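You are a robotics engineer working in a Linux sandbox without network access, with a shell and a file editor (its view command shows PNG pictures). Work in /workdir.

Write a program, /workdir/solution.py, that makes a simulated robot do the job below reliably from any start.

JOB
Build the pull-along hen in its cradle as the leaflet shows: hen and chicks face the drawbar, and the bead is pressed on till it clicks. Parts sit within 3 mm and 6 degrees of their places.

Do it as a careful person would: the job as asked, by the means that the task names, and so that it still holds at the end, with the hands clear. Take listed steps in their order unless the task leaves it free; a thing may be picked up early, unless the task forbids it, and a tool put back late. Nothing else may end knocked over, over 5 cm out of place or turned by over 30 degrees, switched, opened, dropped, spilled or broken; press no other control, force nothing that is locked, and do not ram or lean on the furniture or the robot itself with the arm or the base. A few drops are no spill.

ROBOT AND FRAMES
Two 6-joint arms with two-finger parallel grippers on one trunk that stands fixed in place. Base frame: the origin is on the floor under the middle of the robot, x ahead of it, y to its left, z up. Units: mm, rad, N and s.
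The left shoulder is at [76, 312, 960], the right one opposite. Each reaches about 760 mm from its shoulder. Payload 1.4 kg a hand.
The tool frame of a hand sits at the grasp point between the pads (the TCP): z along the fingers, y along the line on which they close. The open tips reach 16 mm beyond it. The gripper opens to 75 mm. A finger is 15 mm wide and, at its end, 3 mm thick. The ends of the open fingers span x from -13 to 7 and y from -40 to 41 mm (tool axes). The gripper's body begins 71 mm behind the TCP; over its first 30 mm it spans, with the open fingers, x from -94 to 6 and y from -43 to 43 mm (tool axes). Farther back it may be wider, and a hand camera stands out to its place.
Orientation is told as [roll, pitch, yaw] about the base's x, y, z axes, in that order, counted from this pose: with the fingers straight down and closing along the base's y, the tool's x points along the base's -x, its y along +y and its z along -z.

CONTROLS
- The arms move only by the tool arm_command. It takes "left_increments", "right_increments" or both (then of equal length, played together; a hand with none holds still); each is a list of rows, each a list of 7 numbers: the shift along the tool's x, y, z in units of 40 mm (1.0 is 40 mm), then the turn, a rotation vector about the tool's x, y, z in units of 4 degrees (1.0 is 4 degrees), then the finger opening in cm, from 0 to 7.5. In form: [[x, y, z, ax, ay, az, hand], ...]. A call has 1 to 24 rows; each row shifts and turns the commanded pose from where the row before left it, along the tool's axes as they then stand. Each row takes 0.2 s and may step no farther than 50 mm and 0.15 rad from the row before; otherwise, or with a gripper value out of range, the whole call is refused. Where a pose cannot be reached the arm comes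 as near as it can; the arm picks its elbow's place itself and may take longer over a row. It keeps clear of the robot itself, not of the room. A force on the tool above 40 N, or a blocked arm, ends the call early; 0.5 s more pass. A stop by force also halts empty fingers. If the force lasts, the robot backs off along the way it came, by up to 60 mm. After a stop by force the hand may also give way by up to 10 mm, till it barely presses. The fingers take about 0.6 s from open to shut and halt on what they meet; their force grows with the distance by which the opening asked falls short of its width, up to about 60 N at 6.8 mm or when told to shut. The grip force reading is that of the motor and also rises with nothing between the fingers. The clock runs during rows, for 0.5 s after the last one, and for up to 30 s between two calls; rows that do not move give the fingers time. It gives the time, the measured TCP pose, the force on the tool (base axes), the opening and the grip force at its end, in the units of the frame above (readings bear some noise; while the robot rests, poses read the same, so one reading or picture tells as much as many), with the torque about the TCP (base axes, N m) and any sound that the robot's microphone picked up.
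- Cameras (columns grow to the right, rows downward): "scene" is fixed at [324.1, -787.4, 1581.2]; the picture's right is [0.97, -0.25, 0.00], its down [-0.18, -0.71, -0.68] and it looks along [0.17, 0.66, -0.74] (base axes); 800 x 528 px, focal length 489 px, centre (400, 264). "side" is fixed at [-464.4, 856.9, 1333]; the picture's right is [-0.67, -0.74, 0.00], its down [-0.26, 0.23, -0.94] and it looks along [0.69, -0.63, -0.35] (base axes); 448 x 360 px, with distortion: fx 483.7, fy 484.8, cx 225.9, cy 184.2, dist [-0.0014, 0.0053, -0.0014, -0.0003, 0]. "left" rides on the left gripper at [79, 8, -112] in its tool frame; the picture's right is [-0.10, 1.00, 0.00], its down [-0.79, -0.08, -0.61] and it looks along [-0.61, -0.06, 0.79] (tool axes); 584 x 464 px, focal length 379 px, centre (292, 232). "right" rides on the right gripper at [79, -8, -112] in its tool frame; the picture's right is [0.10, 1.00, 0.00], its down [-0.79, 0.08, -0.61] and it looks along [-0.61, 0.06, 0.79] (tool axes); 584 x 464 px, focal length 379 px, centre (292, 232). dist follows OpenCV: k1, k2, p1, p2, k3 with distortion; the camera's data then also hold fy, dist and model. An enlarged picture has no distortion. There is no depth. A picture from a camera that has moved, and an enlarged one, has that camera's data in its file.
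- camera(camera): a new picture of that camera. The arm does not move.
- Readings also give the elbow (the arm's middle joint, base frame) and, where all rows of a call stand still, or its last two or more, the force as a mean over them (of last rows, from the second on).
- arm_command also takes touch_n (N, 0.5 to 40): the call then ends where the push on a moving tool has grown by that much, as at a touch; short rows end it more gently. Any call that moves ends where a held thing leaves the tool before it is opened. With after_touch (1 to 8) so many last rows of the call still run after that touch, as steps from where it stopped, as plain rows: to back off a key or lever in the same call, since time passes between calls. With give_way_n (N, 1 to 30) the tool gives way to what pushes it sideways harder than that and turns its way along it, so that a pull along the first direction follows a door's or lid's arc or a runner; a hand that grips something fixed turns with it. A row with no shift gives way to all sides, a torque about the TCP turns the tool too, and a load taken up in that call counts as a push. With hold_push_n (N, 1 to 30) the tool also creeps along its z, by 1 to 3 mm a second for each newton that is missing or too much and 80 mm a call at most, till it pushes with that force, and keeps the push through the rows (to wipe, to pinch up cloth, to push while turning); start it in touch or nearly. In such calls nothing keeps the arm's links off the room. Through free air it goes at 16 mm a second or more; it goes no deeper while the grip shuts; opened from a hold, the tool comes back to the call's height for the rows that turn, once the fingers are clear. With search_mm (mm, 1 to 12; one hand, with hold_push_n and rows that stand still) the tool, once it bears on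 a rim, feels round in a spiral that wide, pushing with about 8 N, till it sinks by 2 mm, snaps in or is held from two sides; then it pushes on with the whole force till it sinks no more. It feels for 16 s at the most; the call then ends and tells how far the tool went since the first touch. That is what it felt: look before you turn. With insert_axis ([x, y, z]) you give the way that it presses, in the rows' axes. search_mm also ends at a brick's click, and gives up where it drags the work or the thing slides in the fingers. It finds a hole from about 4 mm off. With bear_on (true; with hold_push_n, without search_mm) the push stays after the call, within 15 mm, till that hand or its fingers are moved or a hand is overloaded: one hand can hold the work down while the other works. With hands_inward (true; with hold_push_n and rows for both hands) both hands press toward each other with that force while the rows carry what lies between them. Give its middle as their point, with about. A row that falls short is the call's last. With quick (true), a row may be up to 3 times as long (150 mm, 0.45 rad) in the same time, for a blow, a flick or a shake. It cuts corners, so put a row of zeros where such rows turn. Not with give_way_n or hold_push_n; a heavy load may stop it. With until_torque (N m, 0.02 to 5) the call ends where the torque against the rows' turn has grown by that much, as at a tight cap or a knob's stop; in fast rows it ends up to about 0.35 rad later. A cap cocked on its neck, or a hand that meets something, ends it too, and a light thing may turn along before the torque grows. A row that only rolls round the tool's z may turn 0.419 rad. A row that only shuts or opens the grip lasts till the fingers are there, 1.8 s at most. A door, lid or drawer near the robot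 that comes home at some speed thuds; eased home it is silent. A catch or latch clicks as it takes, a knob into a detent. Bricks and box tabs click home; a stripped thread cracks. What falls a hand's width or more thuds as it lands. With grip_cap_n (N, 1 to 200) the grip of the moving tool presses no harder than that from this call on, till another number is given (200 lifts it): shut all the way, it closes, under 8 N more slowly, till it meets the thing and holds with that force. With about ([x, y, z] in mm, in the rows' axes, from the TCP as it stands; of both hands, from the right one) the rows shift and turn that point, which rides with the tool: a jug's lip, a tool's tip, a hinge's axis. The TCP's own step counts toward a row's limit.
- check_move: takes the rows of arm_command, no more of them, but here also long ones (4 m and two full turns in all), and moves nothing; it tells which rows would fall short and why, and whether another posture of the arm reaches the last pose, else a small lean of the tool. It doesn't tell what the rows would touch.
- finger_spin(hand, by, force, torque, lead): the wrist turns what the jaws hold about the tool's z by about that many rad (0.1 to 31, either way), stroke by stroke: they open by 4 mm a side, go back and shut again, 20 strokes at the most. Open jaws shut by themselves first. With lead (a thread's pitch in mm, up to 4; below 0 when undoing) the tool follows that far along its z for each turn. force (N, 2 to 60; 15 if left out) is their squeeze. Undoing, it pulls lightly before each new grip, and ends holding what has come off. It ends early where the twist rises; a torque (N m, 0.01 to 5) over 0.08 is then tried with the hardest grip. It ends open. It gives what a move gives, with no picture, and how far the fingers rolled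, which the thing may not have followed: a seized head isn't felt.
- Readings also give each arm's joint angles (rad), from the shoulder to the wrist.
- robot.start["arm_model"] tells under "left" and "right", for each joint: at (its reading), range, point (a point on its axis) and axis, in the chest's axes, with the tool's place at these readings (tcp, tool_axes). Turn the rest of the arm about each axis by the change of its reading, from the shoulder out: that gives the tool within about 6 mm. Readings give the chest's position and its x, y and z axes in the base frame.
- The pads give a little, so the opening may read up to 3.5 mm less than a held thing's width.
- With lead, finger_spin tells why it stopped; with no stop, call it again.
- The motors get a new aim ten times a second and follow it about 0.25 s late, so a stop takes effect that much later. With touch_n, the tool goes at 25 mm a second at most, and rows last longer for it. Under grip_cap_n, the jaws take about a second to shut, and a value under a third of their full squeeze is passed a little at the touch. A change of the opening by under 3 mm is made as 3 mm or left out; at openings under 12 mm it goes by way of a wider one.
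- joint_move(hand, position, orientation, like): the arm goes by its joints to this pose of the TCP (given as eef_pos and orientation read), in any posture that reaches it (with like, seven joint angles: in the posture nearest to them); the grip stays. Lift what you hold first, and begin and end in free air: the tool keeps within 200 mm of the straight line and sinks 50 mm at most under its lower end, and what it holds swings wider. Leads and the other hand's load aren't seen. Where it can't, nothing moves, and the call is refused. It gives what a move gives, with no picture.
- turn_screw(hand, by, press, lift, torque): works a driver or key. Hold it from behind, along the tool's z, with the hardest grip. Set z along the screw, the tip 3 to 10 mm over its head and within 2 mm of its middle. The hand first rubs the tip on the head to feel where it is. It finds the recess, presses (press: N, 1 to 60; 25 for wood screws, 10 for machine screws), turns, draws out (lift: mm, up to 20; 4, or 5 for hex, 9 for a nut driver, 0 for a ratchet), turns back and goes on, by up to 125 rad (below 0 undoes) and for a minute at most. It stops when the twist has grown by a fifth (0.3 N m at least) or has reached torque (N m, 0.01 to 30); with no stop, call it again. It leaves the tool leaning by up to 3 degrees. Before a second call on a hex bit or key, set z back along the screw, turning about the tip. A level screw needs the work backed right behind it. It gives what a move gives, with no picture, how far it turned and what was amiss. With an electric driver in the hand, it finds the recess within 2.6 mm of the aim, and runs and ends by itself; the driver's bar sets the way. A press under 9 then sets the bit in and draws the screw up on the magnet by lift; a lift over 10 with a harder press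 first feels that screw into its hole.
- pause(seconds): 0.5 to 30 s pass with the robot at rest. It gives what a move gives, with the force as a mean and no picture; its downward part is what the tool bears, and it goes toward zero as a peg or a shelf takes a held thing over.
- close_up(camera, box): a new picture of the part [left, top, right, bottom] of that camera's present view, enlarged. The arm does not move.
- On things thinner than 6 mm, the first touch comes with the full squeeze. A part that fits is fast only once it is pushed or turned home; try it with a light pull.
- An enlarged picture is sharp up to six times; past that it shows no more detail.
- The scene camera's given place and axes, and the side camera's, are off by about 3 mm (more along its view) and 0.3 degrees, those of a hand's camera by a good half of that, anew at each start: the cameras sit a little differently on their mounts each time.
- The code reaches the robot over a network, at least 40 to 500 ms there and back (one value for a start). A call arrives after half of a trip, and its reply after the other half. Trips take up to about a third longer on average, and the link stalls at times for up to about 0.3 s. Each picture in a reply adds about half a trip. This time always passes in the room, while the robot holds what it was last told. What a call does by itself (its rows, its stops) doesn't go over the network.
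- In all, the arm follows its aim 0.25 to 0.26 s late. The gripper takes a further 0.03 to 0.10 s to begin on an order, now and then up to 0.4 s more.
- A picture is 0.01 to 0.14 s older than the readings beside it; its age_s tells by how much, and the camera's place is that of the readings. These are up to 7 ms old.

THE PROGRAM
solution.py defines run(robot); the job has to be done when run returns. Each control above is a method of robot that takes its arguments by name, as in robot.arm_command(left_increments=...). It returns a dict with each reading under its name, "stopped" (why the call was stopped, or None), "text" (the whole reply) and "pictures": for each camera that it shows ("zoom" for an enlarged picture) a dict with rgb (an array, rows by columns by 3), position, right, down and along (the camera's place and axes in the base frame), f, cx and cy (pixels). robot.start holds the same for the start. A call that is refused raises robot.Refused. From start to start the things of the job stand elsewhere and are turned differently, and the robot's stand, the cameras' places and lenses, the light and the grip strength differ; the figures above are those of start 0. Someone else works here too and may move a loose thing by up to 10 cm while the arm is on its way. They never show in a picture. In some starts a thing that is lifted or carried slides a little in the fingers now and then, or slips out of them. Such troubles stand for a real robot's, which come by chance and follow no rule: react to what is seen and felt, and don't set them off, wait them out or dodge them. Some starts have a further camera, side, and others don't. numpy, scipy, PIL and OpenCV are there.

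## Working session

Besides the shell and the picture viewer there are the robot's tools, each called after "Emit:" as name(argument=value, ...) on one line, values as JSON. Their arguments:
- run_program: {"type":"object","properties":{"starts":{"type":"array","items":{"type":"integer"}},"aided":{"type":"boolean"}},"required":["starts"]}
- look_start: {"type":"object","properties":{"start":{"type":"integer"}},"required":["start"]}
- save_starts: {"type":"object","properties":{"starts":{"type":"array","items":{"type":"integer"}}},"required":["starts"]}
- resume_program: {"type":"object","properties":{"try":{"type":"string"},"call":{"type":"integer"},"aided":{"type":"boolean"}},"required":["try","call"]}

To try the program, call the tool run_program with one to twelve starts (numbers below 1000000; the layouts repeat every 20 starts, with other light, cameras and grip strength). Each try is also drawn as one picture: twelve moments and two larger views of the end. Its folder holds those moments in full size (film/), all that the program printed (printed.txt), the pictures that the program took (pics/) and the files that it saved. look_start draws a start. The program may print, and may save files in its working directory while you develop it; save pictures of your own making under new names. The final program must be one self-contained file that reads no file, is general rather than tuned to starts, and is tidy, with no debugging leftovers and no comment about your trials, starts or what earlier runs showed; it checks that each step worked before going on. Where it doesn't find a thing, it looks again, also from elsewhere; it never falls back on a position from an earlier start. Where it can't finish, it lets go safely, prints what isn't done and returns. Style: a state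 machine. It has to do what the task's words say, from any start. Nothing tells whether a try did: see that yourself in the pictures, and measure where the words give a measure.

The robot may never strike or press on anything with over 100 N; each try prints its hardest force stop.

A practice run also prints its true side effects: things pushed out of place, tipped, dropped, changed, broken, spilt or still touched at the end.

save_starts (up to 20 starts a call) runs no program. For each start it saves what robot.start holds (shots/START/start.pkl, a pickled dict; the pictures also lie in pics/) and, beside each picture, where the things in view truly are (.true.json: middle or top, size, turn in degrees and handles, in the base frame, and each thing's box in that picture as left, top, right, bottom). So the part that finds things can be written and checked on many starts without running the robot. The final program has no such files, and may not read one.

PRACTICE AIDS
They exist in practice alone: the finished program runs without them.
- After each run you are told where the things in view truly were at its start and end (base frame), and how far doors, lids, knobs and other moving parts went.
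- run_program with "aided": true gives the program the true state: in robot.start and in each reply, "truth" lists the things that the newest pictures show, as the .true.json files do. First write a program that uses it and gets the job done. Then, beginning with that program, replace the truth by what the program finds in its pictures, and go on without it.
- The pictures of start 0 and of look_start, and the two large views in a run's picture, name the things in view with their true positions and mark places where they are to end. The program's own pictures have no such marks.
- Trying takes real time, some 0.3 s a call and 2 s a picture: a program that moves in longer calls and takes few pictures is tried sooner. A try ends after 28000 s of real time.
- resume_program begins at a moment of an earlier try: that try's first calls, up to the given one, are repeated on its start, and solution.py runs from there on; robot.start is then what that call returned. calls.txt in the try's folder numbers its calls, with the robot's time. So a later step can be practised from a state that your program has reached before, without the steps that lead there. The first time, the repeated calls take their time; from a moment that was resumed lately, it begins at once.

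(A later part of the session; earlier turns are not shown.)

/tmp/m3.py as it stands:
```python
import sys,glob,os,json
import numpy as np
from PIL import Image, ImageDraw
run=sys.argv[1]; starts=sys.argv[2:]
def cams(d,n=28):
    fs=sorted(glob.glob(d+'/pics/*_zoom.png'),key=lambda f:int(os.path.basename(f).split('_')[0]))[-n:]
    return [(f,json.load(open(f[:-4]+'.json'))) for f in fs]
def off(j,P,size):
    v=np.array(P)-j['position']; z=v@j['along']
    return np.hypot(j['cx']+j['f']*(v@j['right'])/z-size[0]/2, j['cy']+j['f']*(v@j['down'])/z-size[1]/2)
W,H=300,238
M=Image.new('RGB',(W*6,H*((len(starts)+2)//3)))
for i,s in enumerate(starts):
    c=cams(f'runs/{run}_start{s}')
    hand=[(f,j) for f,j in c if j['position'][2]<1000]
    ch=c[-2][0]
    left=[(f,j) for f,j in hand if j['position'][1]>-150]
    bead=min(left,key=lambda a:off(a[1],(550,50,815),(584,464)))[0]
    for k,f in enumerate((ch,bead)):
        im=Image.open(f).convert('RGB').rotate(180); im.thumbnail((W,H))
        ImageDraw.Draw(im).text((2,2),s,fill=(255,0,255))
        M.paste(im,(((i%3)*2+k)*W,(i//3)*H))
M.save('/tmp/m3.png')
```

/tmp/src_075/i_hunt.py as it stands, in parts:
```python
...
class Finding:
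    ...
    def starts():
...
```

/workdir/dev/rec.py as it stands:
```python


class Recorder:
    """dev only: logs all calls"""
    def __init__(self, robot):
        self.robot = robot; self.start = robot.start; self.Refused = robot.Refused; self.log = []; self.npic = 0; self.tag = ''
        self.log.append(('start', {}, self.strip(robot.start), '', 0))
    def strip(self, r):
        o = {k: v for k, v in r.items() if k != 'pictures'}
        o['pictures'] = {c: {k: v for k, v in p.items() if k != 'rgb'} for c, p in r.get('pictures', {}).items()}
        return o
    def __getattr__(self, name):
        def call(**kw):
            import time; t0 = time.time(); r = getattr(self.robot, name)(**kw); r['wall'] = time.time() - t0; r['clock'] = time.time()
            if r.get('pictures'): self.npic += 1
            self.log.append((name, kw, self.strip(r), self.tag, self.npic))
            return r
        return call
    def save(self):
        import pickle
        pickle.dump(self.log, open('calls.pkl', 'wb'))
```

```bash
cd /workdir
ls runs | grep -E "^07[2-4]"; for d in runs/074_start*; do echo "== $d"; tail -4 $d/printed.txt | cut -c1-200; done; cat dev/b; cat dev/light.py | head -40; df -h /workdir | tail -1
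```

```text
072_start101
072_start112
072_start152
072_start158
072_start21
072_start25
072_start33
072_start66
073_start101
073_start112
073_start152
073_start155
073_start158
073_start171
073_start21
073_start25
073_start33
073_start66
074_start101
074_start112
074_start171
074_start172
074_start173
074_start174
074_start175
074_start176
074_start177
074_start21
074_start33
074_start66
== runs/074_start101
== runs/074_start112
== runs/074_start171
== runs/074_start172
== runs/074_start173
== runs/074_start174
== runs/074_start175
== runs/074_start176
== runs/074_start177
== runs/074_start21
solution.py:3739: RuntimeWarning: divide by zero encountered in scalar divide
  print('TRUE STUDY',part.kind,'held' if part.holder else '',spot.round(),'pic',DEV['n'],r and f"-> {r.pivot[:3,3].round()} up {r.pose[2,:3]} sure {r.sureness:.2f} rival {max([f.merit/r.merit for f in
solution.py:3739: RuntimeWarning: invalid value encountered in scalar divide
  print('TRUE STUDY',part.kind,'held' if part.holder else '',spot.round(),'pic',DEV['n'],r and f"-> {r.pivot[:3,3].round()} up {r.pose[2,:3]} sure {r.sureness:.2f} rival {max([f.merit/r.merit for f in
== runs/074_start33
== runs/074_start66
#!/bin/sh
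cd /workdir && python3 dev/mk.py dev/base.py dev/$1.py
import pickle,numpy as np,cv2,glob,sys
S=sorted(int(p.split('/')[-1]) for p in glob.glob('/workdir/shots/*'))
tiles=[];rows=[]
spots=np.array([(x,y,750) for x in range(400,700,6) for y in range(-520,330,6)],float)
for s in S:
    st=pickle.load(open(f'/workdir/shots/{s}/start.pkl','rb'));p=st['pictures']['scene']
    R=np.c_[p['right'],p['down'],p['along']];q=(spots-p['position'])@R;px=(q[:,:2]/q[:,2:]*p['f']+[p['cx'],p['cy']]).astype(int)
    ok=(px[:,0]>=0)&(px[:,0]<p['rgb'].shape[1])&(px[:,1]>=0)&(px[:,1]<p['rgb'].shape[0]);v=p['rgb'][px[ok,1],px[ok,0]].mean(1)
    rows.append((s,*np.percentile(v,[50,90]).round(),*[np.percentile(st['pictures'][c]['rgb'],75) for c in('left','right')],'side' in st['pictures']))
    x0,y0=px[ok].min(0);x1,y1=px[ok].max(0);t=cv2.resize(p['rgb'][y0:y1,x0:x1,::-1],(150,130),interpolation=cv2.INTER_AREA).copy();cv2.putText(t,str(s),(2,14),0,.5,(0,255,255));tiles.append(t)
print(' '.join(f'{r[0]}:{r[1]:.0f}/{r[2]:.0f}/{r[3]:.0f}/{r[4]:.0f}' for r in sorted(rows,key=lambda r:r[1])));print('no side',[r[0] for r in rows if not r[5]])
tiles=tiles[-80:];cv2.imwrite('/tmp/a.png',np.vstack([np.hstack(tiles[i:i+10]) for i in range(0,len(tiles)//10*10,10)]))
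/dev/vda        252G   28G   55G  34% /
```

```bash
cd /workdir; cat dev/mk.py; cat dev/full.py; cat dev/devhooks.py; for f in l v res; do echo "--- $f"; cat dev/$f; done
```

```text
"python3 dev/mk.py exp.py : builds a dev solution.py; --final builds the clean one"
import sys,pickle,os,glob
os.chdir('/workdir')
R=lambda f:open(f).read()
def clean(): return ''.join(map(R,sorted(glob.glob('/workdir/src/[a-z]_*.py'))))
def text(extra=()):
    return clean()+''.join(R('/workdir/'+f) for f in['dev/rec.py','dev/devhooks.py',*extra])+'\nTRAYS='+repr(pickle.load(open('/workdir/dev/trays.pkl','rb')))+'\n'
if __name__=='__main__':
    t=clean() if sys.argv[1:]==['--final'] else text(sys.argv[1:]);compile(t,'solution.py','exec');open('solution.py','w').write(t)
DEV['stop']=99
run=devrun(lambda robot:Job(robot).run())

import sys,pickle,time,os
np.set_printoptions(precision=2,suppress=True,linewidth=220)
def overlay(view,bodies,s=1,which=None,gamma=.75):
    D=Drawing(view,bodies);im=cv2.resize((255*(np.clip(view.rgb/getattr(view,'cast',1)/np.maximum(view.rgb.max(2,keepdims=True)/255,1),0,255)/255)**gamma).astype(np.uint8),None,fx=s,fy=s,interpolation=cv2.INTER_CUBIC)
    for i in(which if which is not None else range(len(bodies))):
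        e=D.edges(i,4,3000)
        for p,o in zip(e['pixel'],e['outline']): cv2.circle(im,tuple(np.round(((p+.5)*s-.5)*16).astype(int)),9,(255,0,255) if o else (0,255,255),-1,cv2.LINE_AA,4)
    return im
def six(v): return np.r_[v[:3],np.degrees(v[3:])]
DEV=dict(n=0,shots=[],save=True,tag='')
def nameof(n): return getattr(n,'kind',None) or getattr(n,'side',None) or getattr(n,'name','?')
_snap=Cell.snap
def _flush(cell):
    for (cam,view),n,tag,st in DEV.pop('last',[]):
        view.pose=cam.pose if st==[a.read.tobytes() for a in cell.arms.values()] else view.pose
        owners,bodies=cell.bodies(cam)
        DEV['shots'].append(dict(n=n,cam=cam.name,pose=view.pose,balance=cam.balance,tag=tag,dim=getattr(view,'dim',None),bodies=[(nameof(o),next((k for k,v in SHAPES.items() if v is s),None),T) for o,(s,T) in zip(owners,bodies)],
            arms={h:dict(pose=a.pose,read=a.read,gap=a.gap) for h,a in cell.arms.items()}))
def snap(self,name,*zoom):
    shot=_snap(self,name,*zoom);DEV['n']+=1;DEV['cell']=self;shot[1].n=DEV['n']
    if isinstance(shot[1],DimView): shot[1].dim=dict(last=getattr(self.robot,'npic',0),frames=shot[0].frames,black=shot[0].black,table=TABLE_GREY/shot[1].steps)
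    DEV.setdefault('last',[]).append((shot,DEV['n'],DEV['tag'],[a.read.tobytes() for a in self.arms.values()]));return shot
Cell.snap=snap
_send=Arm._send
def send(self,rows,**kw):
    if 'cell' in DEV: _flush(DEV['cell'])
    _send(self,rows,**kw)
    tx=self.robot.log[-1][2]['text']
    for l in tx.split('\n'):
        if any(w in l.lower() for w in('sound','click','thud','heard','short','reach')): print('    SAID',l[:200])
Arm._send=send
_fit=Cell.fit
def fit(self,shot,node,*a,**k):
    t=time.process_time();f=_fit(self,shot,node,*a,**k)
    if f.expected>=15: print(f"    #{getattr(shot[1],'n',0)} {shot[0].name} {nameof(node)} exp {f.expected} cnt {f.count} sup {f.support:.2f} sure {f.sureness:.2f} det {f.detail:.2f} d",six(offset(f.start,f.pose)),'sd',six(np.sqrt(np.diag(np.linalg.inv(f.information+f.prior))))[:3],'wide' if a else '')
    return f
Cell.fit=fit
def devrun(body):
    def run(robot):
        out=sys.stdout;sys.stdout=open('log.txt','w',buffering=1);robot=Recorder(robot)
        try: body(robot)
        except BaseException:
            import traceback;traceback.print_exc(file=sys.stdout);print(traceback.format_exc()[-600:],file=out)
        finally:
            if 'cell' in DEV: _flush(DEV['cell'])
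            robot.save();pickle.dump(DEV['shots'],open('shots.pkl','wb'));sys.stdout=out
    return run
def truth_frames(robot):
    d={}
    tr=robot.start['truth'];tr=tr['things'] if isinstance(tr,dict) else tr
    for x in tr: d.setdefault(x['name'],[]).append(x)
    return d
def populate(cell,G):
    flat=on_table
    cell.chassis=cell.add('chassis',cell.add('cradle',None,frame([550.2,-100.1,796.7]),flat(.5,.2)),np.eye(4),spread([.7,.7,.05],[.02,.02,.15]))
    cell.trays={n:cell.add(n,None,np.array(g),flat(.7,.4)) for n,g in zip(TRAY_LAYOUT,G)};cell.parts={}
    for n,tray in cell.trays.items():
        for kind,at,depth in TRAY_LAYOUT[n]:
            s=Seat('tray',kind,tray,at,Z,depth);s.part=cell.add(kind,tray,s.local,spread(.5,1.5));s.part.seat=s;cell.parts.setdefault(kind,[]).append(s.part)
    cell.parts['bar']=[cell.add('bar',None,np.array(G[2]),flat(1,1))]
    cell.parts['bead']=[cell.add('bead',None,frame([*G[3],740]),flat(6,.01))]
def ori(pitch=0,yaw=0,lean=0):
    return turn(Z,yaw)@turn(Y,-pitch)@turn(X,lean)@HAND_DOWN
def jgo(a,goal,**kw):
    q1,room=a.solve(goal)
    if room<0: print('   OUT OF REACH',room)
    n=int(np.ceil(max(np.abs(q1-a.q).max()/.1,1)))
    a.drive([a.chain.tool(a.q+(q1-a.q)*k/n) for k in range(1,n+1)],pace=40)
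class _CP(pickle.Pickler):
    def persistent_id(self,o):
        if isinstance(o,Recorder): return 'robot'
        if isinstance(o,Shape): return 'shape:'+next(k for k,v in SHAPES.items() if v is o)
        if isinstance(o,type) and globals().get(o.__name__) is o: return 'class:'+o.__name__
        if isinstance(o,View): return 'view:'+repr((o.f,o.centre.tolist(),o.width,o.height))
def checkpoint(job,name):
    robot=job.cell.robot;n=DEV.get('base',0)+len(robot.log)-1
    os.makedirs('ck',exist_ok=True);_CP(open(f'ck/{n}.pkl','wb')).dump(job);print('CHECKPOINT',n,name)
def restore(robot,run,n):
    class U(pickle.Unpickler):
        def persistent_load(self,p):
            if p=='robot': return robot
            k,v=p.split(':',1)
            if k=='view':
                f,c,w,h=eval(v);return View(dict(rgb=np.zeros((h,w,3)),f=f,cx=c[0]+.5,cy=c[1]+.5),np.eye(4))
            return SHAPES[v] if k=='shape' else globals()[v]
    job=U(open(f'/workdir/runs/{run}/ck/{n}.pkl','rb')).load();DEV['base']=n
    for a in job.cell.arms.values():
        if 'left_eef_pos' in robot.start: a.note(robot.start)
    hen=next(t for t in job.cell.things if t.kind=='hen')
    for old,new in zip(job.seats,leaflet(job.cell.chassis,hen)):
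        if not old.part: old.local,old.depth,old.shorts=new.local,new.depth,new.shorts;old.__dict__.pop('perch',None) if not ('perch' in old.__dict__ and old.perch.part) else 0
    return job
--- l
#!/bin/sh
grep -v -E '^    #|^== ' /workdir/runs/$1*/log.txt | sed -E "s/ +/ /g; s/\[ /[/g; s/ \]/]/g; s/stopped None \[\]//; s/'hold_push_n': //; s/([0-9]\.[0-9])[0-9]+/\1/g; s/-?0\.0?([] ])/0\1/g" | cut -c1-${2:-260}
--- v
#!/usr/bin/env python3
"dev/v RUN a b [f] : log between calls a and b; f = with fits"
import sys,re,glob
L=open(glob.glob(f'/workdir/runs/{sys.argv[1]}*')[0]+'/log.txt').read().split('\n');a,b=int(sys.argv[2]),int(sys.argv[3]);n=0
for l in L:
    m=re.match(r'== (\w+) \[(.*)\] call (\d+) pic (\d+)',l)
    if m: n=int(m[3]);l=f'= {m[1]} {n} p{m[4]}'
    if a<=n<=b and not l.startswith('CHECKP') and (not l.startswith('    #') or sys.argv[4:] and re.search(sys.argv[4],l)):
        l=re.sub(r'(\d\.\d)\d+' if not l.startswith('    #') else r'(?<!sup )(?<!sure )(?<!det )(\d\.\d)\d+',r'\1',l);l=re.sub(r' +',' ',l).replace('[ ','[').replace(' ]',']');l=re.sub(r'-?0\.0?(?=[] ])(?<![1-9]0\.)(?<![1-9]0\.0)','0',l);print(l[:170])
--- res
#!/bin/sh
# dev/res RUN CALL [extra python] : builds a solution.py that resumes from a checkpoint
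cd /workdir; cat > dev/_res.py <<EOF
DEV['stop']=1
def body(robot):
    job=restore(robot,'$1',$2);job.setbacks.clear()
    $3
    job.run(State.CHOOSE)
run=devrun(body)
EOF
dev/b _res
```

```bash
cd /workdir; cat dev/base.py; python3 dev/light.py | cut -c1-700
```

```text
def loud(f,self):
    try: return f(self)
    except (ArithmeticError,LookupError,ValueError):
        import traceback;traceback.print_exc(file=sys.stdout);raise
def traced(name):
    f=getattr(Job,name)
    def g(self):
        t=time.process_time();DEV['tag']=self.cell.robot.tag=name+' '+(self.seat.name if self.seat else '')
        if name=='choose' and DEV.get('ck',1) and hasattr(self.cell.robot,'log'): checkpoint(self,next((s.name for s in self.seats if not s.done),'end'))
        print(f'== {name} [{self.seat.name if self.seat else ""}] call {DEV.get("base",0)+len(self.cell.robot.log)-1} pic {DEV["n"]} cpu {t:.0f}');r=loud(f,self)
        if name in('choose','route') and r in(State.REACH,State.APPROACH):
            m=self.move;print('   ->',self.seat.name,m.arm.side,f'cost {m.cost:.1f}',('put '+m.seat.name+('' if m.seat is m.seat.whole else ' PERCH')+' '+str(six(offset(np.eye(4),m.pose)))) if m.grip is None else f'grip w {m.width:.1f} dir {(self.part.pose@m.grip)[:3,2]}'+(' MEET' if m.meeting is not None else ''))
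        if name=='grasp': print('   in hand',six(offset(self.move.grip,inv(self.part.local))),'gap',round(self.move.arm.gap,1),'width',round(self.move.width,1))
        if name=='survey': print('   found',[(t.kind,t.pose[:3,3].round(1).tolist(),round(yaw_of(t.pose),1)) if t.found else t.kind+' MISSING' for t in self.cell.things if t.parent is None])
        if DEV.get('until') and name=='choose' and self.seat and self.seat.name==DEV['until']: return State.DONE
        if DEV.get('stop') and name=='recover' and sum(self.setbacks.values())>=DEV['stop']: return State.DONE
        return r
    setattr(Job,name,g)
for s in State:
    if hasattr(Job,s.name.lower()): traced(s.name.lower())
def err6(seat,pose):
    rel=inv(seat.pose)@pose;return six(offset(np.eye(4),rel@inv(nearest_likeness(seat.kind,rel))))
def chassis6(cell): return six(cell.belief.x[cell.chassis.index])
_watch=Fitting.watch
def watch(self):
    try: _watch(self)
    finally: print('   watch',err6(self.seat,self.part.pose),'hold',six(offset(self.planned_hold,self.part.local)),'ch',chassis6(self.cell)[[0,1,4]])
Fitting.watch=watch
_adv=Fitting.advance
def adv(self,step,force):
    r=_adv(self,step,force);a=self.arm;print(f'   advance F {force} ->',err6(self.seat,self.part.pose),'read',np.array(a.robot.log[-1][2][a.side+'_ft_force']));return r
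Fitting.advance=adv
_judge=Job.judge
def judge(self,seat,sides):
    r=_judge(self,seat,sides);print('   judge',seat.name,*sides,r and r.name,err6(seat,seat.part.pose));return r
Job.judge=judge
_settle=Arm.settle
def settle(self,*a,**k):
    n=len(self.robot.log);_settle(self,*a,**k);print(f'    # settle {self.side} {len(self.robot.log)-n} calls miss',self.miss(a[0],*a[2:3]))
Arm.settle=settle
_vp=viewpoint
def viewpoint(*a):
    r=_vp(*a);print(f'    # viewpoint {a[1].side} {r[1]:.2f}');return r
_press=Arm.press
def press(self,T,force,point=(0,0,0),**k):
    _press(self,T,force,point,**k)
    if self.gap<3: print('   bear',self.side,round(np.linalg.norm(force),1),'miss',self.miss(T,point),'z',round(place(self.pose,point)[2],1),'dir',T[:3,2])
Arm.press=press
_study=study
def study(cell,part,*a):
    t=time.process_time();spot=place(part.pose,part.shape.middle);DEV['finds']=[];r=_study(cell,part,*a)
    far=lambda a,b:apart(a.pose@nearest_likeness(part.kind,inv(a.pose)@b.pose),b.pose)[1]>20
    print('TRUE STUDY',part.kind,'held' if part.holder else '',spot.round(),'pic',DEV['n'],r and f"-> {r.pivot[:3,3].round()} up {r.pose[2,:3]} sure {r.sureness:.2f} rival {max([f.merit/r.merit for f in DEV['finds'] if far(r,f)] or [0]):.2f}"+(f" moved {six(offset(part.pose,r.pose@inv(nearest_likeness(part.kind,inv(part.pose)@r.pose))))}" if part.holder else ''),f'cpu {time.process_time()-t:.0f}')
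    if DEV['finds']:
        G=DEV['glimpses'];F=r or max(DEV['finds'],key=lambda f:f.merit);tiles=[]
        for g in G:
            v=g.view;c=F.pivot[:3,3];p=v.project(c);k=75/(v.f/place(inv(v.pose),c)[2]*(1.15*g.shape.radius+6));M=np.array([[k,0,75-k*p[0]],[0,k,75-k*p[1]]])
            im=cv2.warpAffine(cv2.GaussianBlur((255*(np.clip(v.rgb,0,255)/255)**.8).astype(np.uint8),(0,0),.4/abs(k)),M,(150,150));B=g.bodies+[(g.shape,F.pose)]
            for q in Drawing(v,B,[len(B)-1],g.backdrop).edges(len(B)-1,4/abs(k),3000)['pixel']: cv2.circle(im,tuple(np.round((M@np.r_[q,1])*16).astype(int)),3,(255,0,255),-1,cv2.LINE_AA,4)
            tiles.append(im)
        im=np.hstack((tiles+[tiles[0]*0]*3)[:3]);cv2.putText(im,f"{DEV['n']} {r.sureness if r else -9:.2f}",(2,12),0,.45,(255,255,0));cv2.imwrite(f'study_{DEV["n"]:04d}.png',im[...,::-1])
    return r
_Fi=Finding.__init__
def Fi(self,glimpses,pivot):
    _Fi(self,glimpses,pivot);DEV['finds'].append(self);DEV['glimpses']=glimpses
Finding.__init__=Fi
21:2/5/5/5 25:2/5/2/4 33:3/6/3/5 66:3/11/4/6 28:85/155/143/151 48:111/151/156/152 34:112/170/159/152 6:113/127/157/161 19:114/151/144/171 24:115/147/151/142 70:115/148/163/142 64:117/172/190/153 72:118/161/146/127 23:119/162/166/133 41:119/156/175/155 44:120/155/156/149 60:120/147/150/149 36:121/160/158/146 55:121/149/138/165 45:122/164/181/150 18:123/174/156/136 40:123/172/174/158 50:123/174/145/149 10:124/166/165/161 17:124/173/154/170 30:124/163/145/139 59:124/169/163/147 2:125/146/156/150 15:125/184/146/169 65:125/164/125/163 29:126/158/172/144 37:127/180/132/158 62:128/167/150/156 76:128/184/157/141 14:129/168/173/138 57:129/156/168/144 12:130/155/145/140 58:130/167/151/148 42:131/155/1
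no side []
```

```bash
cd /workdir; for s in 101 112 171 21 33 66; do echo "== $s $(wc -l < runs/074_start$s/calls.txt) calls, $(tail -1 runs/074_start$s/calls.txt)"; grep -E '^[A-Z_]+: |^Not done|^The hen' runs/074_start$s/log.txt | cut -c1-150 | uniq -c | head -30; done; diff <(sed -n '1,/^def run(robot)/p' runs/074_start21/solution.py) solution.py | head -150
```

```text
== 101 3350 calls, 3350 2472.2 s arm_command
      1 CHECK: the front left wheel does not sit well
      1 The hen is built.
== 112 3931 calls, 3931 2519.8 s arm_command
      1 GRASP: the pin has jammed in its place
      8 GRASP: the left hand has met something
      1 Not done: drawbar, bead, hen, right wing, left wing, blue feather, orange feather, teal feather, comb, first chick, second chick, third chick
== 171 3075 calls, 3075 1674.2 s arm_command
      1 GRASP: the wheel has jammed in its place
      1 ENTER: the wheel does not go in
      1 CHECK: the front left wheel does not sit well
      1 REACH: the pin is not where it was
      1 GRASP: the left hand has met something
      1 SLIDE: the pin lies out of reach
      1 GRASP: the pin is not held as planned
      1 SLIDE: the pin lies out of reach
      1 GRASP: the pin is not held as planned
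      1 SLIDE: the pin lies out of reach
      1 GRASP: the left hand does not get to its place
      1 Not done: front left linchpin, drawbar, bead, hen, right wing, left wing, blue feather, orange feather, teal feather, comb, first chick, second chick,
== 21 4685 calls, 4685 1734.0 s arm_command
      1 REACH: the tray1 is not where it was
      1 GRASP: the wheel has jammed in its place
      1 CHECK: the rear right wheel does not sit well
      5 CHOOSE: there is no way to bring the rear right wheel
      1 Not done: rear right wheel, rear left wheel, front right wheel, front left wheel, rear right linchpin, rear left linchpin, front right linchpin, front
== 33 3829 calls, 3829 1935.4 s arm_command
      1 CHECK: the rear left wheel does not sit well
      1 GRASP: the bead is not where it was
      1 LINE_UP: the hen is not where it was
      2 APPROACH: the hen is not where it was
      2 SEARCH: the hen is nowhere to be seen
      1 Not done: hen, right wing, left wing, blue feather, orange feather, teal feather, comb, first chick, second chick, third chick
== 66 5275 calls, 5275 2857.3 s arm_command
      1 CHECK: the rear left wheel does not sit well
      1 CHECK: the rear right linchpin does not sit well
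      1 LINE_UP: the left hand does not get to its place
      1 GRASP: the right hand has met something
      1 CHECK: the wing is not where it was
      7 SLIDE: the wing lies out of reach
      1 Not done: left wing
554c554
<     ample_edges = 110
---
>     ample_edges = 60
1438a1439,1449
> def vacant(cell, chart):
>     """Which places of a chart are clear of the fixtures and the leaflet."""
>     spots = chart.corner + RASTER * np.indices(chart.size).reshape(2, -1).T
>     balls = np.c_[spots, np.tile([TABLE + 2, 1], (len(spots), 1))]
>     free = room_in_cell(balls, LEAFLET_FRONT) > 0
>     for fixture in (thing for thing in cell.things if thing.kind in FIXTURES and thing.known):
>         local, outline = place(inv(fixture.pose), balls[:, :3])[:, :2], fixture.shape.points[:, :2]
>         free &= np.any((local < outline.min(0) - 8) | (local > outline.max(0) + 8), 1)
>     return free.reshape(chart.size)
> 
> 
1444a1456
>     allowed = thing.kind in FIXTURES or vacant(cell, chart)
1446c1458
<         scores = chart.scores(points @ turn(Z, yaw).T, paints, weights)
---
>         scores = allowed * chart.scores(points @ turn(Z, yaw).T, paints, weights)
1475c1487
<     middle = thing.shape.middle
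---
>     middle, before = thing.shape.middle, thing.pose
1487,1488c1499,1501
<             break
<     return thing.found
---
>             return True
>     thing.put(None, before, on_table(3, 1))
>     return False
2759,2762c2772,2774
<             before, thing.found = thing.pose, False
<             if not find(cell, shot, thing):
<                 thing.found = True
<                 thing.put(None, before, on_table(3, 1))
---
>             thing.found = False
>             find(cell, shot, thing)
>             thing.found = True
2818c2830
<                 if cell.measure([shot], thing):
---
>                 if cell.look([shot[0].name], [thing], seat.middle, max(WINDOW, thing.shape.radius + 15))[0]:
2908a2921,2927
>     @property
>     def stuck(self):
>         """Whether the force so far would have taken it farther, were it truly in its seat."""
>         if self.groping or self.force > GENTLE and self.short > self.seat.depth - 1.5:
>             return True
>         return self.force >= SIDEWAYS_FORCE and self.short > 2 * HOME and self.part.kind not in ("pin", "bead")
> 
2933a2953,2956
>     def withdraw(self):
>         self.arm.escape = self.seat.way_from(self.part.pose) + 2 * self.seat.out
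>         self.arm.get_clear()
> 
3303c3326
<         fitting = self.fitting
---
>         fitting, wary = self.fitting, self.setbacks[self.seat] < MOST_SETBACKS / 2
3312,3315c3335,3338
<             if fitting.groping and self.setbacks[self.seat] < MOST_SETBACKS / 2:
<                 fitting.arm.get_clear()
<                 raise Setback("the wing does not slide onto its pegs")
<         return State.CONFIRM if fitting.groping and self.setbacks[self.seat] < MOST_SETBACKS / 2 else State.RELEASE
---
>             elif fitting.stuck and wary:
>                 fitting.withdraw()
>                 raise Setback(f"the {self.part.kind} does not slide home")
>         return State.CONFIRM if fitting.groping and wary else State.RELEASE
3326c3349
<                 arm.get_clear()
---
>                 fitting.withdraw()
3571a3595
>     Job(robot).run()
```

```bash
cd /workdir; for d in runs/07[2-5]_start*; do f=$(ls -tr $d/pics | head -1); echo "$d $(stat -c %y $d/solution.py | cut -c12-16) $(stat -c %y $d/pics/$f | cut -c12-16) $(stat -c %y $d/film.png | cut -c12-16) $(wc -l < $d/calls.txt)"; done
```

```text
runs/072_start101 13:18  00:00 3454
runs/072_start112 13:18  00:00 3715
runs/072_start152 13:18  00:00 1697
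runs/072_start158 13:18  00:00 3376
runs/072_start21 13:18  00:00 4594
runs/072_start25 13:18  00:00 445
runs/072_start33 13:18  00:00 2878
runs/072_start66 13:18  00:00 1925
runs/073_start101 14:11  00:00 410
runs/073_start112 14:10  00:00 1019
runs/073_start152 14:11  00:00 634
runs/073_start155 14:11  00:00 1898
runs/073_start158 14:10  00:00 1799
runs/073_start171 14:11  00:00 780
runs/073_start21 14:10  00:00 847
runs/073_start25 14:11  00:00 929
runs/073_start33 14:11  00:00 817
runs/073_start66 14:10  00:00 1048
runs/074_start101 14:36  00:00 3350
runs/074_start112 14:36  00:00 3931
runs/074_start171 14:36  00:00 3075
runs/074_start172 14:36 00:00 00:00 1400
runs/074_start173 14:36 00:00 00:00 1213
runs/074_start174 14:36 00:00 00:00 1397
runs/074_start175 14:36 00:00 00:00 1295
runs/074_start176 14:36 00:00 00:00 1268
runs/074_start177 14:36 00:00 00:00 1116
runs/074_start21 14:36  00:00 4685
runs/074_start33 14:36  00:00 3829
runs/074_start66 14:36  00:00 5275
runs/075_start178 16:06 00:00 00:00 1105
runs/075_start179 16:06 00:00 00:00 1254
runs/075_start180 16:06 00:00 00:00 1165
runs/075_start181 16:06 00:00 00:00 1161
runs/075_start182 16:06 00:00 00:00 1112
runs/075_start183 16:06 00:00 00:00 1184
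runs/075_start184 16:06 00:00 00:00 1202
runs/075_start185 16:06 00:00 00:00 1110
runs/075_start186 16:06 00:00 00:00 1203
runs/075_start187 16:06 00:00 00:00 1175
runs/075_start188 16:06 00:00 00:00 1359
runs/075_start189 16:06 00:00 00:00 1161
ls: cannot access 'runs/072_start101/pics': No such file or directory
stat: cannot statx 'runs/072_start101/pics/': No such file or directory
ls: cannot access 'runs/072_start112/pics': No such file or directory
stat: cannot statx 'runs/072_start112/pics/': No such file or directory
ls: cannot access 'runs/072_start152/pics': No such file or directory
stat: cannot statx 'runs/072_start152/pics/': No such file or directory
ls: cannot access 'runs/072_start158/pics': No such file or directory
stat: cannot statx 'runs/072_start158/pics/': No such file or directory
ls: cannot access 'runs/072_start21/pics': No such file or directory
stat: cannot statx 'runs/072_start21/pics/': No such file or directory
ls: cannot access 'runs/072_start25/pics': No such file or directory
stat: cannot statx 'runs/072_start25/pics/': No such file or directory
ls: cannot access 'runs/072_start33/pics': No such file or directory
stat: cannot statx 'runs/072_start33/pics/': No such file or directory
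ls: cannot access 'runs/072_start66/pics': No such file or directory
stat: cannot statx 'runs/072_start66/pics/': No such file or directory
ls: cannot access 'runs/073_start101/pics': No such file or directory
stat: cannot statx 'runs/073_start101/pics/': No such file or directory
ls: cannot access 'runs/073_start112/pics': No such file or directory
stat: cannot statx 'runs/073_start112/pics/': No such file or directory
ls: cannot access 'runs/073_start152/pics': No such file or directory
stat: cannot statx 'runs/073_start152/pics/': No such file or directory
ls: cannot access 'runs/073_start155/pics': No such file or directory
stat: cannot statx 'runs/073_start155/pics/': No such file or directory
ls: cannot access 'runs/073_start158/pics': No such file or directory
stat: cannot statx 'runs/073_start158/pics/': No such file or directory
ls: cannot access 'runs/073_start171/pics': No such file or directory
stat: cannot statx 'runs/073_start171/pics/': No such file or directory
ls: cannot access 'runs/073_start21/pics': No such file or directory
stat: cannot statx 'runs/073_start21/pics/': No such file or directory
ls: cannot access 'runs/073_start25/pics': No such file or directory
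stat: cannot statx 'runs/073_start25/pics/': No such file or directory
ls: cannot access 'runs/073_start33/pics': No such file or directory
stat: cannot statx 'runs/073_start33/pics/': No such file or directory
ls: cannot access 'runs/073_start66/pics': No such file or directory
stat: cannot statx 'runs/073_start66/pics/': No such file or directory
ls: cannot access 'runs/074_start101/pics': No such file or directory
stat: cannot statx 'runs/074_start101/pics/': No such file or directory
ls: cannot access 'runs/074_start112/pics': No such file or directory
stat: cannot statx 'runs/074_start112/pics/': No such file or directory
ls: cannot access 'runs/074_start171/pics': No such file or directory
stat: cannot statx 'runs/074_start171/pics/': No such file or directory
ls: cannot access 'runs/074_start21/pics': No such file or directory
stat: cannot statx 'runs/074_start21/pics/': No such file or directory
ls: cannot access 'runs/074_start33/pics': No such file or directory
stat: cannot statx 'runs/074_start33/pics/': No such file or directory
ls: cannot access 'runs/074_start66/pics': No such file or directory
stat: cannot statx 'runs/074_start66/pics/': No such file or directory
```

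```bash
cd /workdir; for s in 101 112 171 21 33 66 173 174; do echo "$s $(grep '^== ' runs/074_start$s/log.txt | tail -1)"; done; grep -n "class DimView" -A95 src/e_vision.py
```

```text
101 == finish [] call 3348 pic 416 cpu 260
112 == finish [drawbar] call 3929 pic 237 cpu 220
171 == finish [front left linchpin] call 3073 pic 250 cpu 422
21 == finish [rear right wheel] call 4683 pic 363 cpu 449
33 == finish [hen] call 3826 pic 329 cpu 449
66 == finish [left wing] call 5272 pic 649 cpu 600
173 == finish [] call 1211 pic 418 cpu 225
174 == finish [] call 1395 pic 504 cpu 271
69:class DimView(View):
70-    """A picture in which the table has a colour of only a few levels, and patches of sunlight outshine the rest.
71-
72-    Colours are too coarse there to be judged alone, so each paint is weighed against the others and the table.
73-    """
74-
75-    AIMS = np.float32([*(PAINT_HUES * [1, 1, 0.75] - [0, 0.12, 0]), [0.02, 0.03, 125]])
76-    ample_edges = 60
77-
78-    def __init__(self, picture, pose, table):
79-        gain, self.steps = TABLE_GREY.mean() / table.mean(), np.float32(TABLE_GREY / table)
80-        super().__init__(picture, pose, gain)
81-        self.cast, self.faintest = np.float32(gain / self.steps), 8 + 0.36 * gain
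82-
83-    def misfit(self, colour, paint):
84-        u, v, light = np.moveaxis(colour[..., :3], -1, 0)
85-        aim_u, aim_v, aim_light = np.moveaxis(self.AIMS[paint], -1, 0)
86-        return (((u - aim_u) / (0.11 + 0.07 * (np.abs(aim_u) + self.steps[1] / light))) ** 2
87-                + ((v - aim_v) / (0.24 + 0.07 * (np.abs(aim_v) + self.steps[2] / light))) ** 2
88-                + (np.log((light + 55) / (aim_light + 55)) / 0.38) ** 2)
89-
90-    def hues(self, rgb):
91-        """Only what lies in the shade has the room's colour cast. A fourth number tells the least misfit of all."""
92-        shade = 300 / np.maximum(rgb.mean(-1, keepdims=True), 300)
93-        rgb = rgb / (1 + shade * (self.cast - 1)) + 0.04 * self.steps
94-        light = rgb.mean(-1, keepdims=True)
95-        colour = hues(rgb * np.interp(light, (0, 110, 300, 600), (0, 110, 110, 80)) / light)
96-        least = np.min([self.misfit(colour, paint) for paint in range(len(self.AIMS))], 0)
97-        return np.concatenate([colour, least[..., None]], -1)
98-
99-    def likeness(self, colour, paint):
100-        return (1 + (self.misfit(colour, paint) - colour[..., 3]) / 12) ** -4
101-
102-    def patch_likeness(self, colour, paint):
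103-        """Stricter, for use where no edge bears the colour out."""
104-        return 0.7 * self.likeness(colour, paint) ** 2.5
105-
106-
107-def camera_pose(picture):
108-    u, _, vt = np.linalg.svd(np.column_stack([picture[k] for k in ("right", "down", "along")]))
109-    return frame(picture["position"], u @ vt)
110-
111-
112-def in_front(loop):
113-    """The part of a polygon that lies before the camera."""
114-    kept = []
115-    for a, b in zip(loop, np.roll(loop, -1, 0)):
116-        if a[2] >= NEAR:
117-            kept.append(a)
118-        if (a[2] >= NEAR) != (b[2] >= NEAR):
119-            kept.append(a + (b - a) * (NEAR - a[2]) / (b[2] - a[2]))
120-    return np.array(kept).reshape(-1, 3)
121-
122-
123-class Drawing:
124-    """What a view should show of some bodies, each a (shape, pose) pair."""
125-
126-    def __init__(self, view, bodies, chosen=None, backdrop=None):
127-        self.view, self.bodies = view, bodies
128-        if backdrop is None:
129-            self.nearness = np.zeros((view.height, view.width), np.float32)
130-            self.face = np.zeros((view.height, view.width), np.int32)
131-            self.planes, self.owners, self.paints = [np.array([[0, 0, -1, -1e9]])], [[-1]], [[-1]]
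132-        else:
133-            self.nearness, self.face = backdrop.nearness.copy(), backdrop.face.copy()
134-            self.planes, self.owners, self.paints = [backdrop.planes], [backdrop.owners], [backdrop.paints]
135-        self.across = ((np.arange(view.width) - view.centre[0]) / view.f).astype(np.float32)
136-        self.down = ((np.arange(view.height) - view.centre[1]) / view.f).astype(np.float32)
137-        for number in range(len(bodies)) if chosen is None else chosen:
138-            self._draw(number, bodies[number][0], inv(view.pose) @ bodies[number][1])
139-        self.planes, self.owners, self.paints = map(np.concatenate, (self.planes, self.owners, self.paints))
140-
141-    def _draw(self, number, shape, T):
142-        view = self.view
143-        points = place(T, shape.points)
144-        pixels = view.pixels(points)
145-        whole = points[:, 2].min() >= NEAR
146-        if points[:, 2].max() < NEAR or (whole and (
147-                np.any(pixels.max(0) < 0) or np.any(pixels.min(0) > [view.width, view.height]))):
148-            return
149-        normals = shape.normals @ T[:3, :3].T
150-        reach = (normals * place(T, shape.anchors)).sum(1)
151-        first = sum(len(planes) for planes in self.planes)
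152-        self.planes.append(np.c_[normals, reach])
153-        self.owners.append(np.full(len(reach), number))
154-        self.paints.append(shape.paints)
155-        fixed = np.round(np.clip(pixels, -1e6, 1e6) * 16).astype(np.int32)
156-        for face in np.nonzero(reach < -1e-6)[0]:
157-            loops = shape.loops[face]
158-            if whole or points[loops[0], 2].min() >= NEAR:
159-                polygons = [fixed[loop] for loop in loops]
160-            else:
161-                polygons = [np.round(view.pixels(in_front(points[loop])) * 16).astype(np.int32)
162-                            for loop in loops]
163-                polygons = [p for p in polygons if len(p)]
164-                if not polygons:
```

```bash
cd /workdir; cat src/h_cell.py
```

```text
# ---------------------------------------------------------------- the cell

TABLE, WINDOW, DIM = 740.0, 65.0, 30.0
FEWEST_EDGES, SURE, PLAIN = 15, 0.55, 0.72
PICTURE_FLOOR = spread(0.12, 0.05)
STILL, SHIFTED = spread(0.3, 0.2), spread(3, 6)
FIXTURES = ("cradle", "chassis", "tray1", "tray2")


def on_table(mm, degrees):
    """The spread of something that can only slide and turn on its base."""
    return spread([mm, mm, 0.03 * min(mm, 10)], [0.02, 0.02, degrees])


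PINCH_POINT = frame([0, 0, 8])
SLID = spread([4, 0.6, 4], [3, 10, 3])


class Thing(Node):
    """A part or a fixture, with its shape. A held part's doubts are given along the hand's axes."""

    def __init__(self, belief, kind, parent, base, sigma):
        super().__init__(belief, parent, base, sigma)
        self.kind, self.shape = kind, SHAPES[kind]
        self.found, self.handled, self.fallen, self.play = True, False, False, sigma
        self.seat = self.origin = None

    @property
    def holder(self):
        return self.parent if isinstance(self.parent, Arm) else None

    @property
    def known(self):
        return all(thing.found for thing in lineage(self))

    @property
    def wander(self):
        """How far it may go when something disturbs it."""
        if self.holder:
            return SLID
        if self.kind == "chassis":
            return spread(1.5, [0.5, 5, 0.4])
        return SHIFTED if self.parent or self.kind not in FIXTURES else on_table(12, 4)

    def _doubt(self, sigma):
        axes = twists(inv(self.base) @ PINCH_POINT) if self.holder else np.eye(6)
        return axes * sigma ** 2 @ axes.T

    def put(self, parent, base, sigma):
        self.parent, self.base, self.play = parent, base, sigma
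        self.belief.fade(self.index, 0, self._doubt(sigma))

    def loosen(self, sigma):
        if not isinstance(self.parent, Thing):
            self.base, self.belief.x[self.index] = self.local, 0
        self.belief.fade(self.index, 1, self._doubt(sigma))

    def jostle(self):
        """It may have moved within the play that it has on its host, and so may they on theirs."""
        for thing in lineage(self)[1:]:
            self.belief.fade(thing.index, 0.7, 0.7 * thing.play)

    def unseat(self):
        if self.seat:
            self.seat.part, self.seat, self.origin = None, None, self.seat


class Camera(Node):
    """A camera, and the gains that make the table grey in its pictures."""

    frames = 1

    def __init__(self, belief, name, picture, arm=None):
        if arm is None:
            super().__init__(belief, None, camera_pose(picture), spread([3, 3, 6], 0.4))
        else:
            super().__init__(belief, arm, inv(arm.read) @ camera_pose(picture), spread(2, 0.3))
        self.name, self.balance = name, None
        self.lens = View(picture)
        self.view([picture])

    def covers(self, point):
        seen = place(inv(self.pose), point)
        return seen[2] > 40 and self.lens.inside(self.lens.pixels(seen), 10)

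    def view(self, pictures):
        if self.balance is None:
            colours = table_colours(View(pictures[0], self.pose), 80, np.inf)
            colours = colours[np.linalg.norm(hues(colours)[:, :2], axis=1) < 0.28]
            self.balance = TABLE_GREY / np.median(colours, 0) if len(colours) >= 100 else None
        return View(pictures[0], self.pose, (1, 1, 1) if self.balance is None else self.balance)


class DimCamera(Camera):
    """A camera in a room so dim that a view takes the mean of several pictures. Their grain lifts the black."""

    def __init__(self, belief, name, picture, arm=None):
        blue = cv2.GaussianBlur(picture["rgb"][..., 2].astype(np.float32), (0, 0), 2.5)
        self.black, self.tables = max(1.25 * float(np.percentile(blue, 4)), 0.1), []
        self.frames = int(np.clip((self.black / 0.19) ** 2, 6, 16))
        super().__init__(belief, name, picture, arm)

    def developed(self, pictures, blur):
        mean = cv2.GaussianBlur(np.mean([picture["rgb"] for picture in pictures], 0, np.float32), (0, 0), blur)
        return dict(pictures[-1], rgb=np.maximum(mean - self.black * np.exp(1 - mean / self.black), 0))

    def view(self, pictures):
        """The table's hue is taken from the first picture of it, and its brightness from the later ones."""
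        colours = table_colours(View(self.developed(pictures, 2), self.pose), 75, 1.4)
        if len(colours):
            self.tables.append(np.maximum(colours.mean(0), 0.1))
        tables = np.array(self.tables or [np.full(3, DIM / 6)])
        level = np.median(tables.mean(1)[len(tables) > 1:])
        table = level * tables[0] / tables[0].mean()
        return DimView(self.developed(pictures, 1.0 if level > 2.2 else 1.6), self.pose, table)


def table_colours(view, percentile, brightest):
    """The colours that a view shows of the bare table, which is about as bright as a percentile of its top."""
    pixels = view.project(np.array([(x, y, TABLE) for x in range(350, 760, 10) for y in range(-600, 450, 10)]))
    pixels = pixels[view.inside(pixels)]
    if len(pixels) < 200:
        return np.zeros((0, 3))
    colours = view.sample(pixels[:, None])[:, 0]
    light = colours.mean(1) / max(np.percentile(colours.mean(1), percentile), 0.01)
    return colours[(light > 0.6) & (light < brightest)]


class Cell:
    """The robot, the things on the table, and what is known of them."""

    def __init__(self, robot):
        self.robot, self.belief = robot, Belief()
        self.arms = {side: Arm(robot, self.belief, side) for side in ("left", "right")}
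        self.arms["left"].other, self.arms["right"].other = self.arms["right"], self.arms["left"]
        pictures = robot.start["pictures"]
        kind = DimCamera if table_colours(View(pictures["scene"]), 75, 1.4).mean() < DIM else Camera
        self.cameras = {name: kind(self.belief, name, pictures[name], self.arms.get(name)) for name in pictures}
        self.things, self.chassis, self.depth = [], None, LEAFLET_FRONT

    def add(self, kind, parent, base, sigma):
        self.things.append(Thing(self.belief, kind, parent, base, sigma))
        return self.things[-1]

    def riding_on(self, node):
        """A thing and all that it carries."""
        return [node] + [t for child in self.things if child.parent is node for t in self.riding_on(child)]

    def obstacles(self, without=(), extra=()):
        return Obstacles([(t.shape, t.pose) for t in self.things if t.known and t not in without] + [*extra], self.depth)

    def bodies(self, camera=None):
        """Everything that a camera can see, by its owner."""
        owned = [(thing, thing.shape, thing.pose) for thing in self.things if thing.known]
        for arm in self.arms.values():
            owned += [(arm, shape, pose) for shape, pose in arm_bodies(arm)
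                      if shape is not SHAPES["lens"] or camera is None or camera.parent is not arm]
        return [owner for owner, _, _ in owned], [(shape, pose) for _, shape, pose in owned]

    def snap(self, name, target=None, window=WINDOW):
        """A new picture; enlarged to so many mm around a point, if one is given."""
        camera = self.cameras[name]
        frames = range(camera.frames)
        if target is None:
            return camera, camera.view([self.robot.camera(camera=name)["pictures"][name] for _ in frames])
        lens, point = camera.lens, place(inv(camera.pose), target)
        size = np.array([lens.width, lens.height])
        half = size / 2 * np.clip(2 * window * lens.f / max(point[2], 1) / lens.height, 1 / 6, 1)
        middle = np.clip(lens.pixels(point), half, size - half)
        box = [int(round(v)) for v in (*(middle - half), *(middle + half))]
        return camera, camera.view([self.robot.close_up(camera=name, box=box)["pictures"]["zoom"] for _ in frames])

    def fit(self, shot, node, slack=STILL, blind=False):
        """Looks for a node, with what it carries, near where it should be; if blind, within slack only."""
        camera, view = shot
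        view.pose = camera.pose
        owners, bodies = self.bodies(camera)
        group = self.riding_on(node) if isinstance(node, Thing) else [node]
        movers, leaders = ([i for i, owner in enumerate(owners) if owner in some] for some in (group, [node]))
        doubt = np.diag(slack ** 2) + (0 if blind else 1.5 * doubt_between(node, camera, node.pose))
        return Fit(view, bodies, movers, node.pose, doubt, None if blind else leaders)

    def learn(self, shot, node):
        """The farther a fit departs from what is known, the more of its edges must bear it out."""
        fit = self.fit(shot, node)
        if min(fit.support, fit.detail + 0.25) < np.interp(apart(fit.start, fit.pose)[0], (2, 4.5), (0, 0.75)):
            fit.sureness = min(fit.sureness, SURE)
        if fit.expected >= FEWEST_EDGES and fit.sureness > SURE:
            self.belief.learn(relative_rows(node, shot[0], fit.start), fit.information, fit.pull, PICTURE_FLOOR)
        return fit

    def measure(self, shots, node):
        """Fits a node in pictures of the same moment, and learns from them.

        It counts as having moved only if that fits them clearly better.
        Tells whether it was found, or None if the pictures leave that open.
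        """
        belief, base = self.belief, getattr(node, "base", None)
        before, outcomes = (belief.x, belief.P), []
        for first in [None, *range(len(shots))]:
            belief.x, belief.P, node.base = before[0].copy(), before[1].copy(), base
            if first is not None:
                node.loosen(node.wander)
            fits = [self.learn(shot, node) for shot in shots[first:] + shots[:first or 0]]
            fits = [fit for fit in fits if fit.expected >= FEWEST_EDGES]
            merit = np.mean([min(fit.support, fit.sureness) for fit in fits] or [0])
            best = max([fit.sureness for fit in fits] or [PLAIN])
            found = None if SURE < best <= PLAIN else bool(best > PLAIN)
            outcomes.append((merit - 0.17 * (first is not None), found, belief.x, belief.P, node.base))
            if first is None and (merit > PLAIN or not fits or not isinstance(node, Thing)):
                break
        if max(outcome[0] for outcome in outcomes) < 0.5:
            outcomes = outcomes[:1]
        _, found, belief.x, belief.P, node.base = max(outcomes, key=lambda outcome: outcome[0])
        return found

    def recalibrate(self):
        """Opens what has been learnt of the arms and the cameras to doubt, and learns it anew from wide views."""
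        for node in (*self.arms.values(), *self.cameras.values()):
            self.belief.fade(node.index, 1, 0.4 * self.belief.first_doubt[node.index])
        for name, camera in self.cameras.items():
            if camera.parent:
                self.look([name], [camera.parent, self.chassis])
            else:
                self.look([name], [self.chassis], self.chassis.pose[:3, 3], 200)

    def look(self, names, nodes, *zoom):
        shots = [self.snap(name, *zoom) for name in names if not zoom or self.cameras[name].covers(zoom[0])]
        return [self.measure(shots, node) for node in nodes]


def lineage(thing):
    """A thing and those it rides on, from the bottom up."""
    return (lineage(thing.parent) if isinstance(thing.parent, Thing) else []) + [thing]


def stack(thing):
    """The same without the cradle, which stays where it is."""
    return [member for member in lineage(thing) if member.kind != "cradle"]
```

```bash
cd /workdir; for s in 21 171 33 66 112; do echo "== $s"; awk '/^== /{l=$0} /^[A-Z_]+: /{print l " :: " $0}' runs/074_start$s/log.txt | cut -c1-140 | head -9; done
```

```text
== 21
== reach [rear right wheel] call 3758 pic 304 cpu 363 :: REACH: the tray1 is not where it was
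== grasp [rear right wheel] call 4284 pic 339 cpu 389 :: GRASP: the wheel has jammed in its place
== check [rear right wheel] call 4624 pic 359 cpu 400 :: CHECK: the rear right wheel does not sit well
== choose [rear right wheel] call 4683 pic 363 cpu 403 :: CHOOSE: there is no way to bring the rear right wheel
== choose [rear right wheel] call 4683 pic 363 cpu 412 :: CHOOSE: there is no way to bring the rear right wheel
== choose [rear right wheel] call 4683 pic 363 cpu 421 :: CHOOSE: there is no way to bring the rear right wheel
== choose [rear right wheel] call 4683 pic 363 cpu 431 :: CHOOSE: there is no way to bring the rear right wheel
== choose [rear right wheel] call 4683 pic 363 cpu 440 :: CHOOSE: there is no way to bring the rear right wheel
== 171
== grasp [rear right wheel] call 129 pic 15 cpu 20 :: GRASP: the wheel has jammed in its place
== enter [rear left wheel] call 888 pic 76 cpu 60 :: ENTER: the wheel does not go in
== check [front left wheel] call 1866 pic 161 cpu 114 :: CHECK: the front left wheel does not sit well
== reach [front left linchpin] call 2877 pic 233 cpu 162 :: REACH: the pin is not where it was
== grasp [front left linchpin] call 2981 pic 243 cpu 215 :: GRASP: the left hand has met something
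== slide [front left linchpin] call 3000 pic 244 cpu 227 :: SLIDE: the pin lies out of reach
== grasp [front left linchpin] call 3007 pic 245 cpu 284 :: GRASP: the pin is not held as planned
== slide [front left linchpin] call 3021 pic 246 cpu 296 :: SLIDE: the pin lies out of reach
== grasp [front left linchpin] call 3031 pic 247 cpu 354 :: GRASP: the pin is not held as planned
== 33
== check [rear left wheel] call 663 pic 56 cpu 48 :: CHECK: the rear left wheel does not sit well
== grasp [bead] call 2168 pic 169 cpu 115 :: GRASP: the bead is not where it was
== line_up [hen] call 2405 pic 188 cpu 142 :: LINE_UP: the hen is not where it was
== approach [hen] call 2477 pic 195 cpu 158 :: APPROACH: the hen is not where it was
== approach [hen] call 2521 pic 200 cpu 170 :: APPROACH: the hen is not where it was
== search [hen] call 2550 pic 202 cpu 173 :: SEARCH: the hen is nowhere to be seen
== search [hen] call 3179 pic 265 cpu 304 :: SEARCH: the hen is nowhere to be seen
== 66
== check [rear left wheel] call 925 pic 136 cpu 155 :: CHECK: the rear left wheel does not sit well
== check [rear right linchpin] call 1450 pic 192 cpu 190 :: CHECK: the rear right linchpin does not sit well
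== line_up [right wing] call 2640 pic 320 cpu 298 :: LINE_UP: the left hand does not get to its place
== grasp [third chick] call 4383 pic 523 cpu 459 :: GRASP: the right hand has met something
== check [left wing] call 4822 pic 580 cpu 480 :: CHECK: the wing is not where it was
== slide [left wing] call 5272 pic 649 cpu 577 :: SLIDE: the wing lies out of reach
== slide [left wing] call 5272 pic 649 cpu 580 :: SLIDE: the wing lies out of reach
== slide [left wing] call 5272 pic 649 cpu 584 :: SLIDE: the wing lies out of reach
== slide [left wing] call 5272 pic 649 cpu 586 :: SLIDE: the wing lies out of reach
== 112
== grasp [rear right linchpin] call 2178 pic 132 cpu 109 :: GRASP: the pin has jammed in its place
== grasp [drawbar] call 3619 pic 221 cpu 175 :: GRASP: the left hand has met something
== grasp [drawbar] call 3658 pic 223 cpu 183 :: GRASP: the left hand has met something
== grasp [drawbar] call 3696 pic 225 cpu 191 :: GRASP: the left hand has met something
== grasp [drawbar] call 3752 pic 228 cpu 195 :: GRASP: the left hand has met something
== grasp [drawbar] call 3791 pic 230 cpu 200 :: GRASP: the left hand has met something
== grasp [drawbar] call 3832 pic 232 cpu 205 :: GRASP: the left hand has met something
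== grasp [drawbar] call 3869 pic 234 cpu 212 :: GRASP: the left hand has met something
== grasp [drawbar] call 3908 pic 236 cpu 220 :: GRASP: the left hand has met something
```

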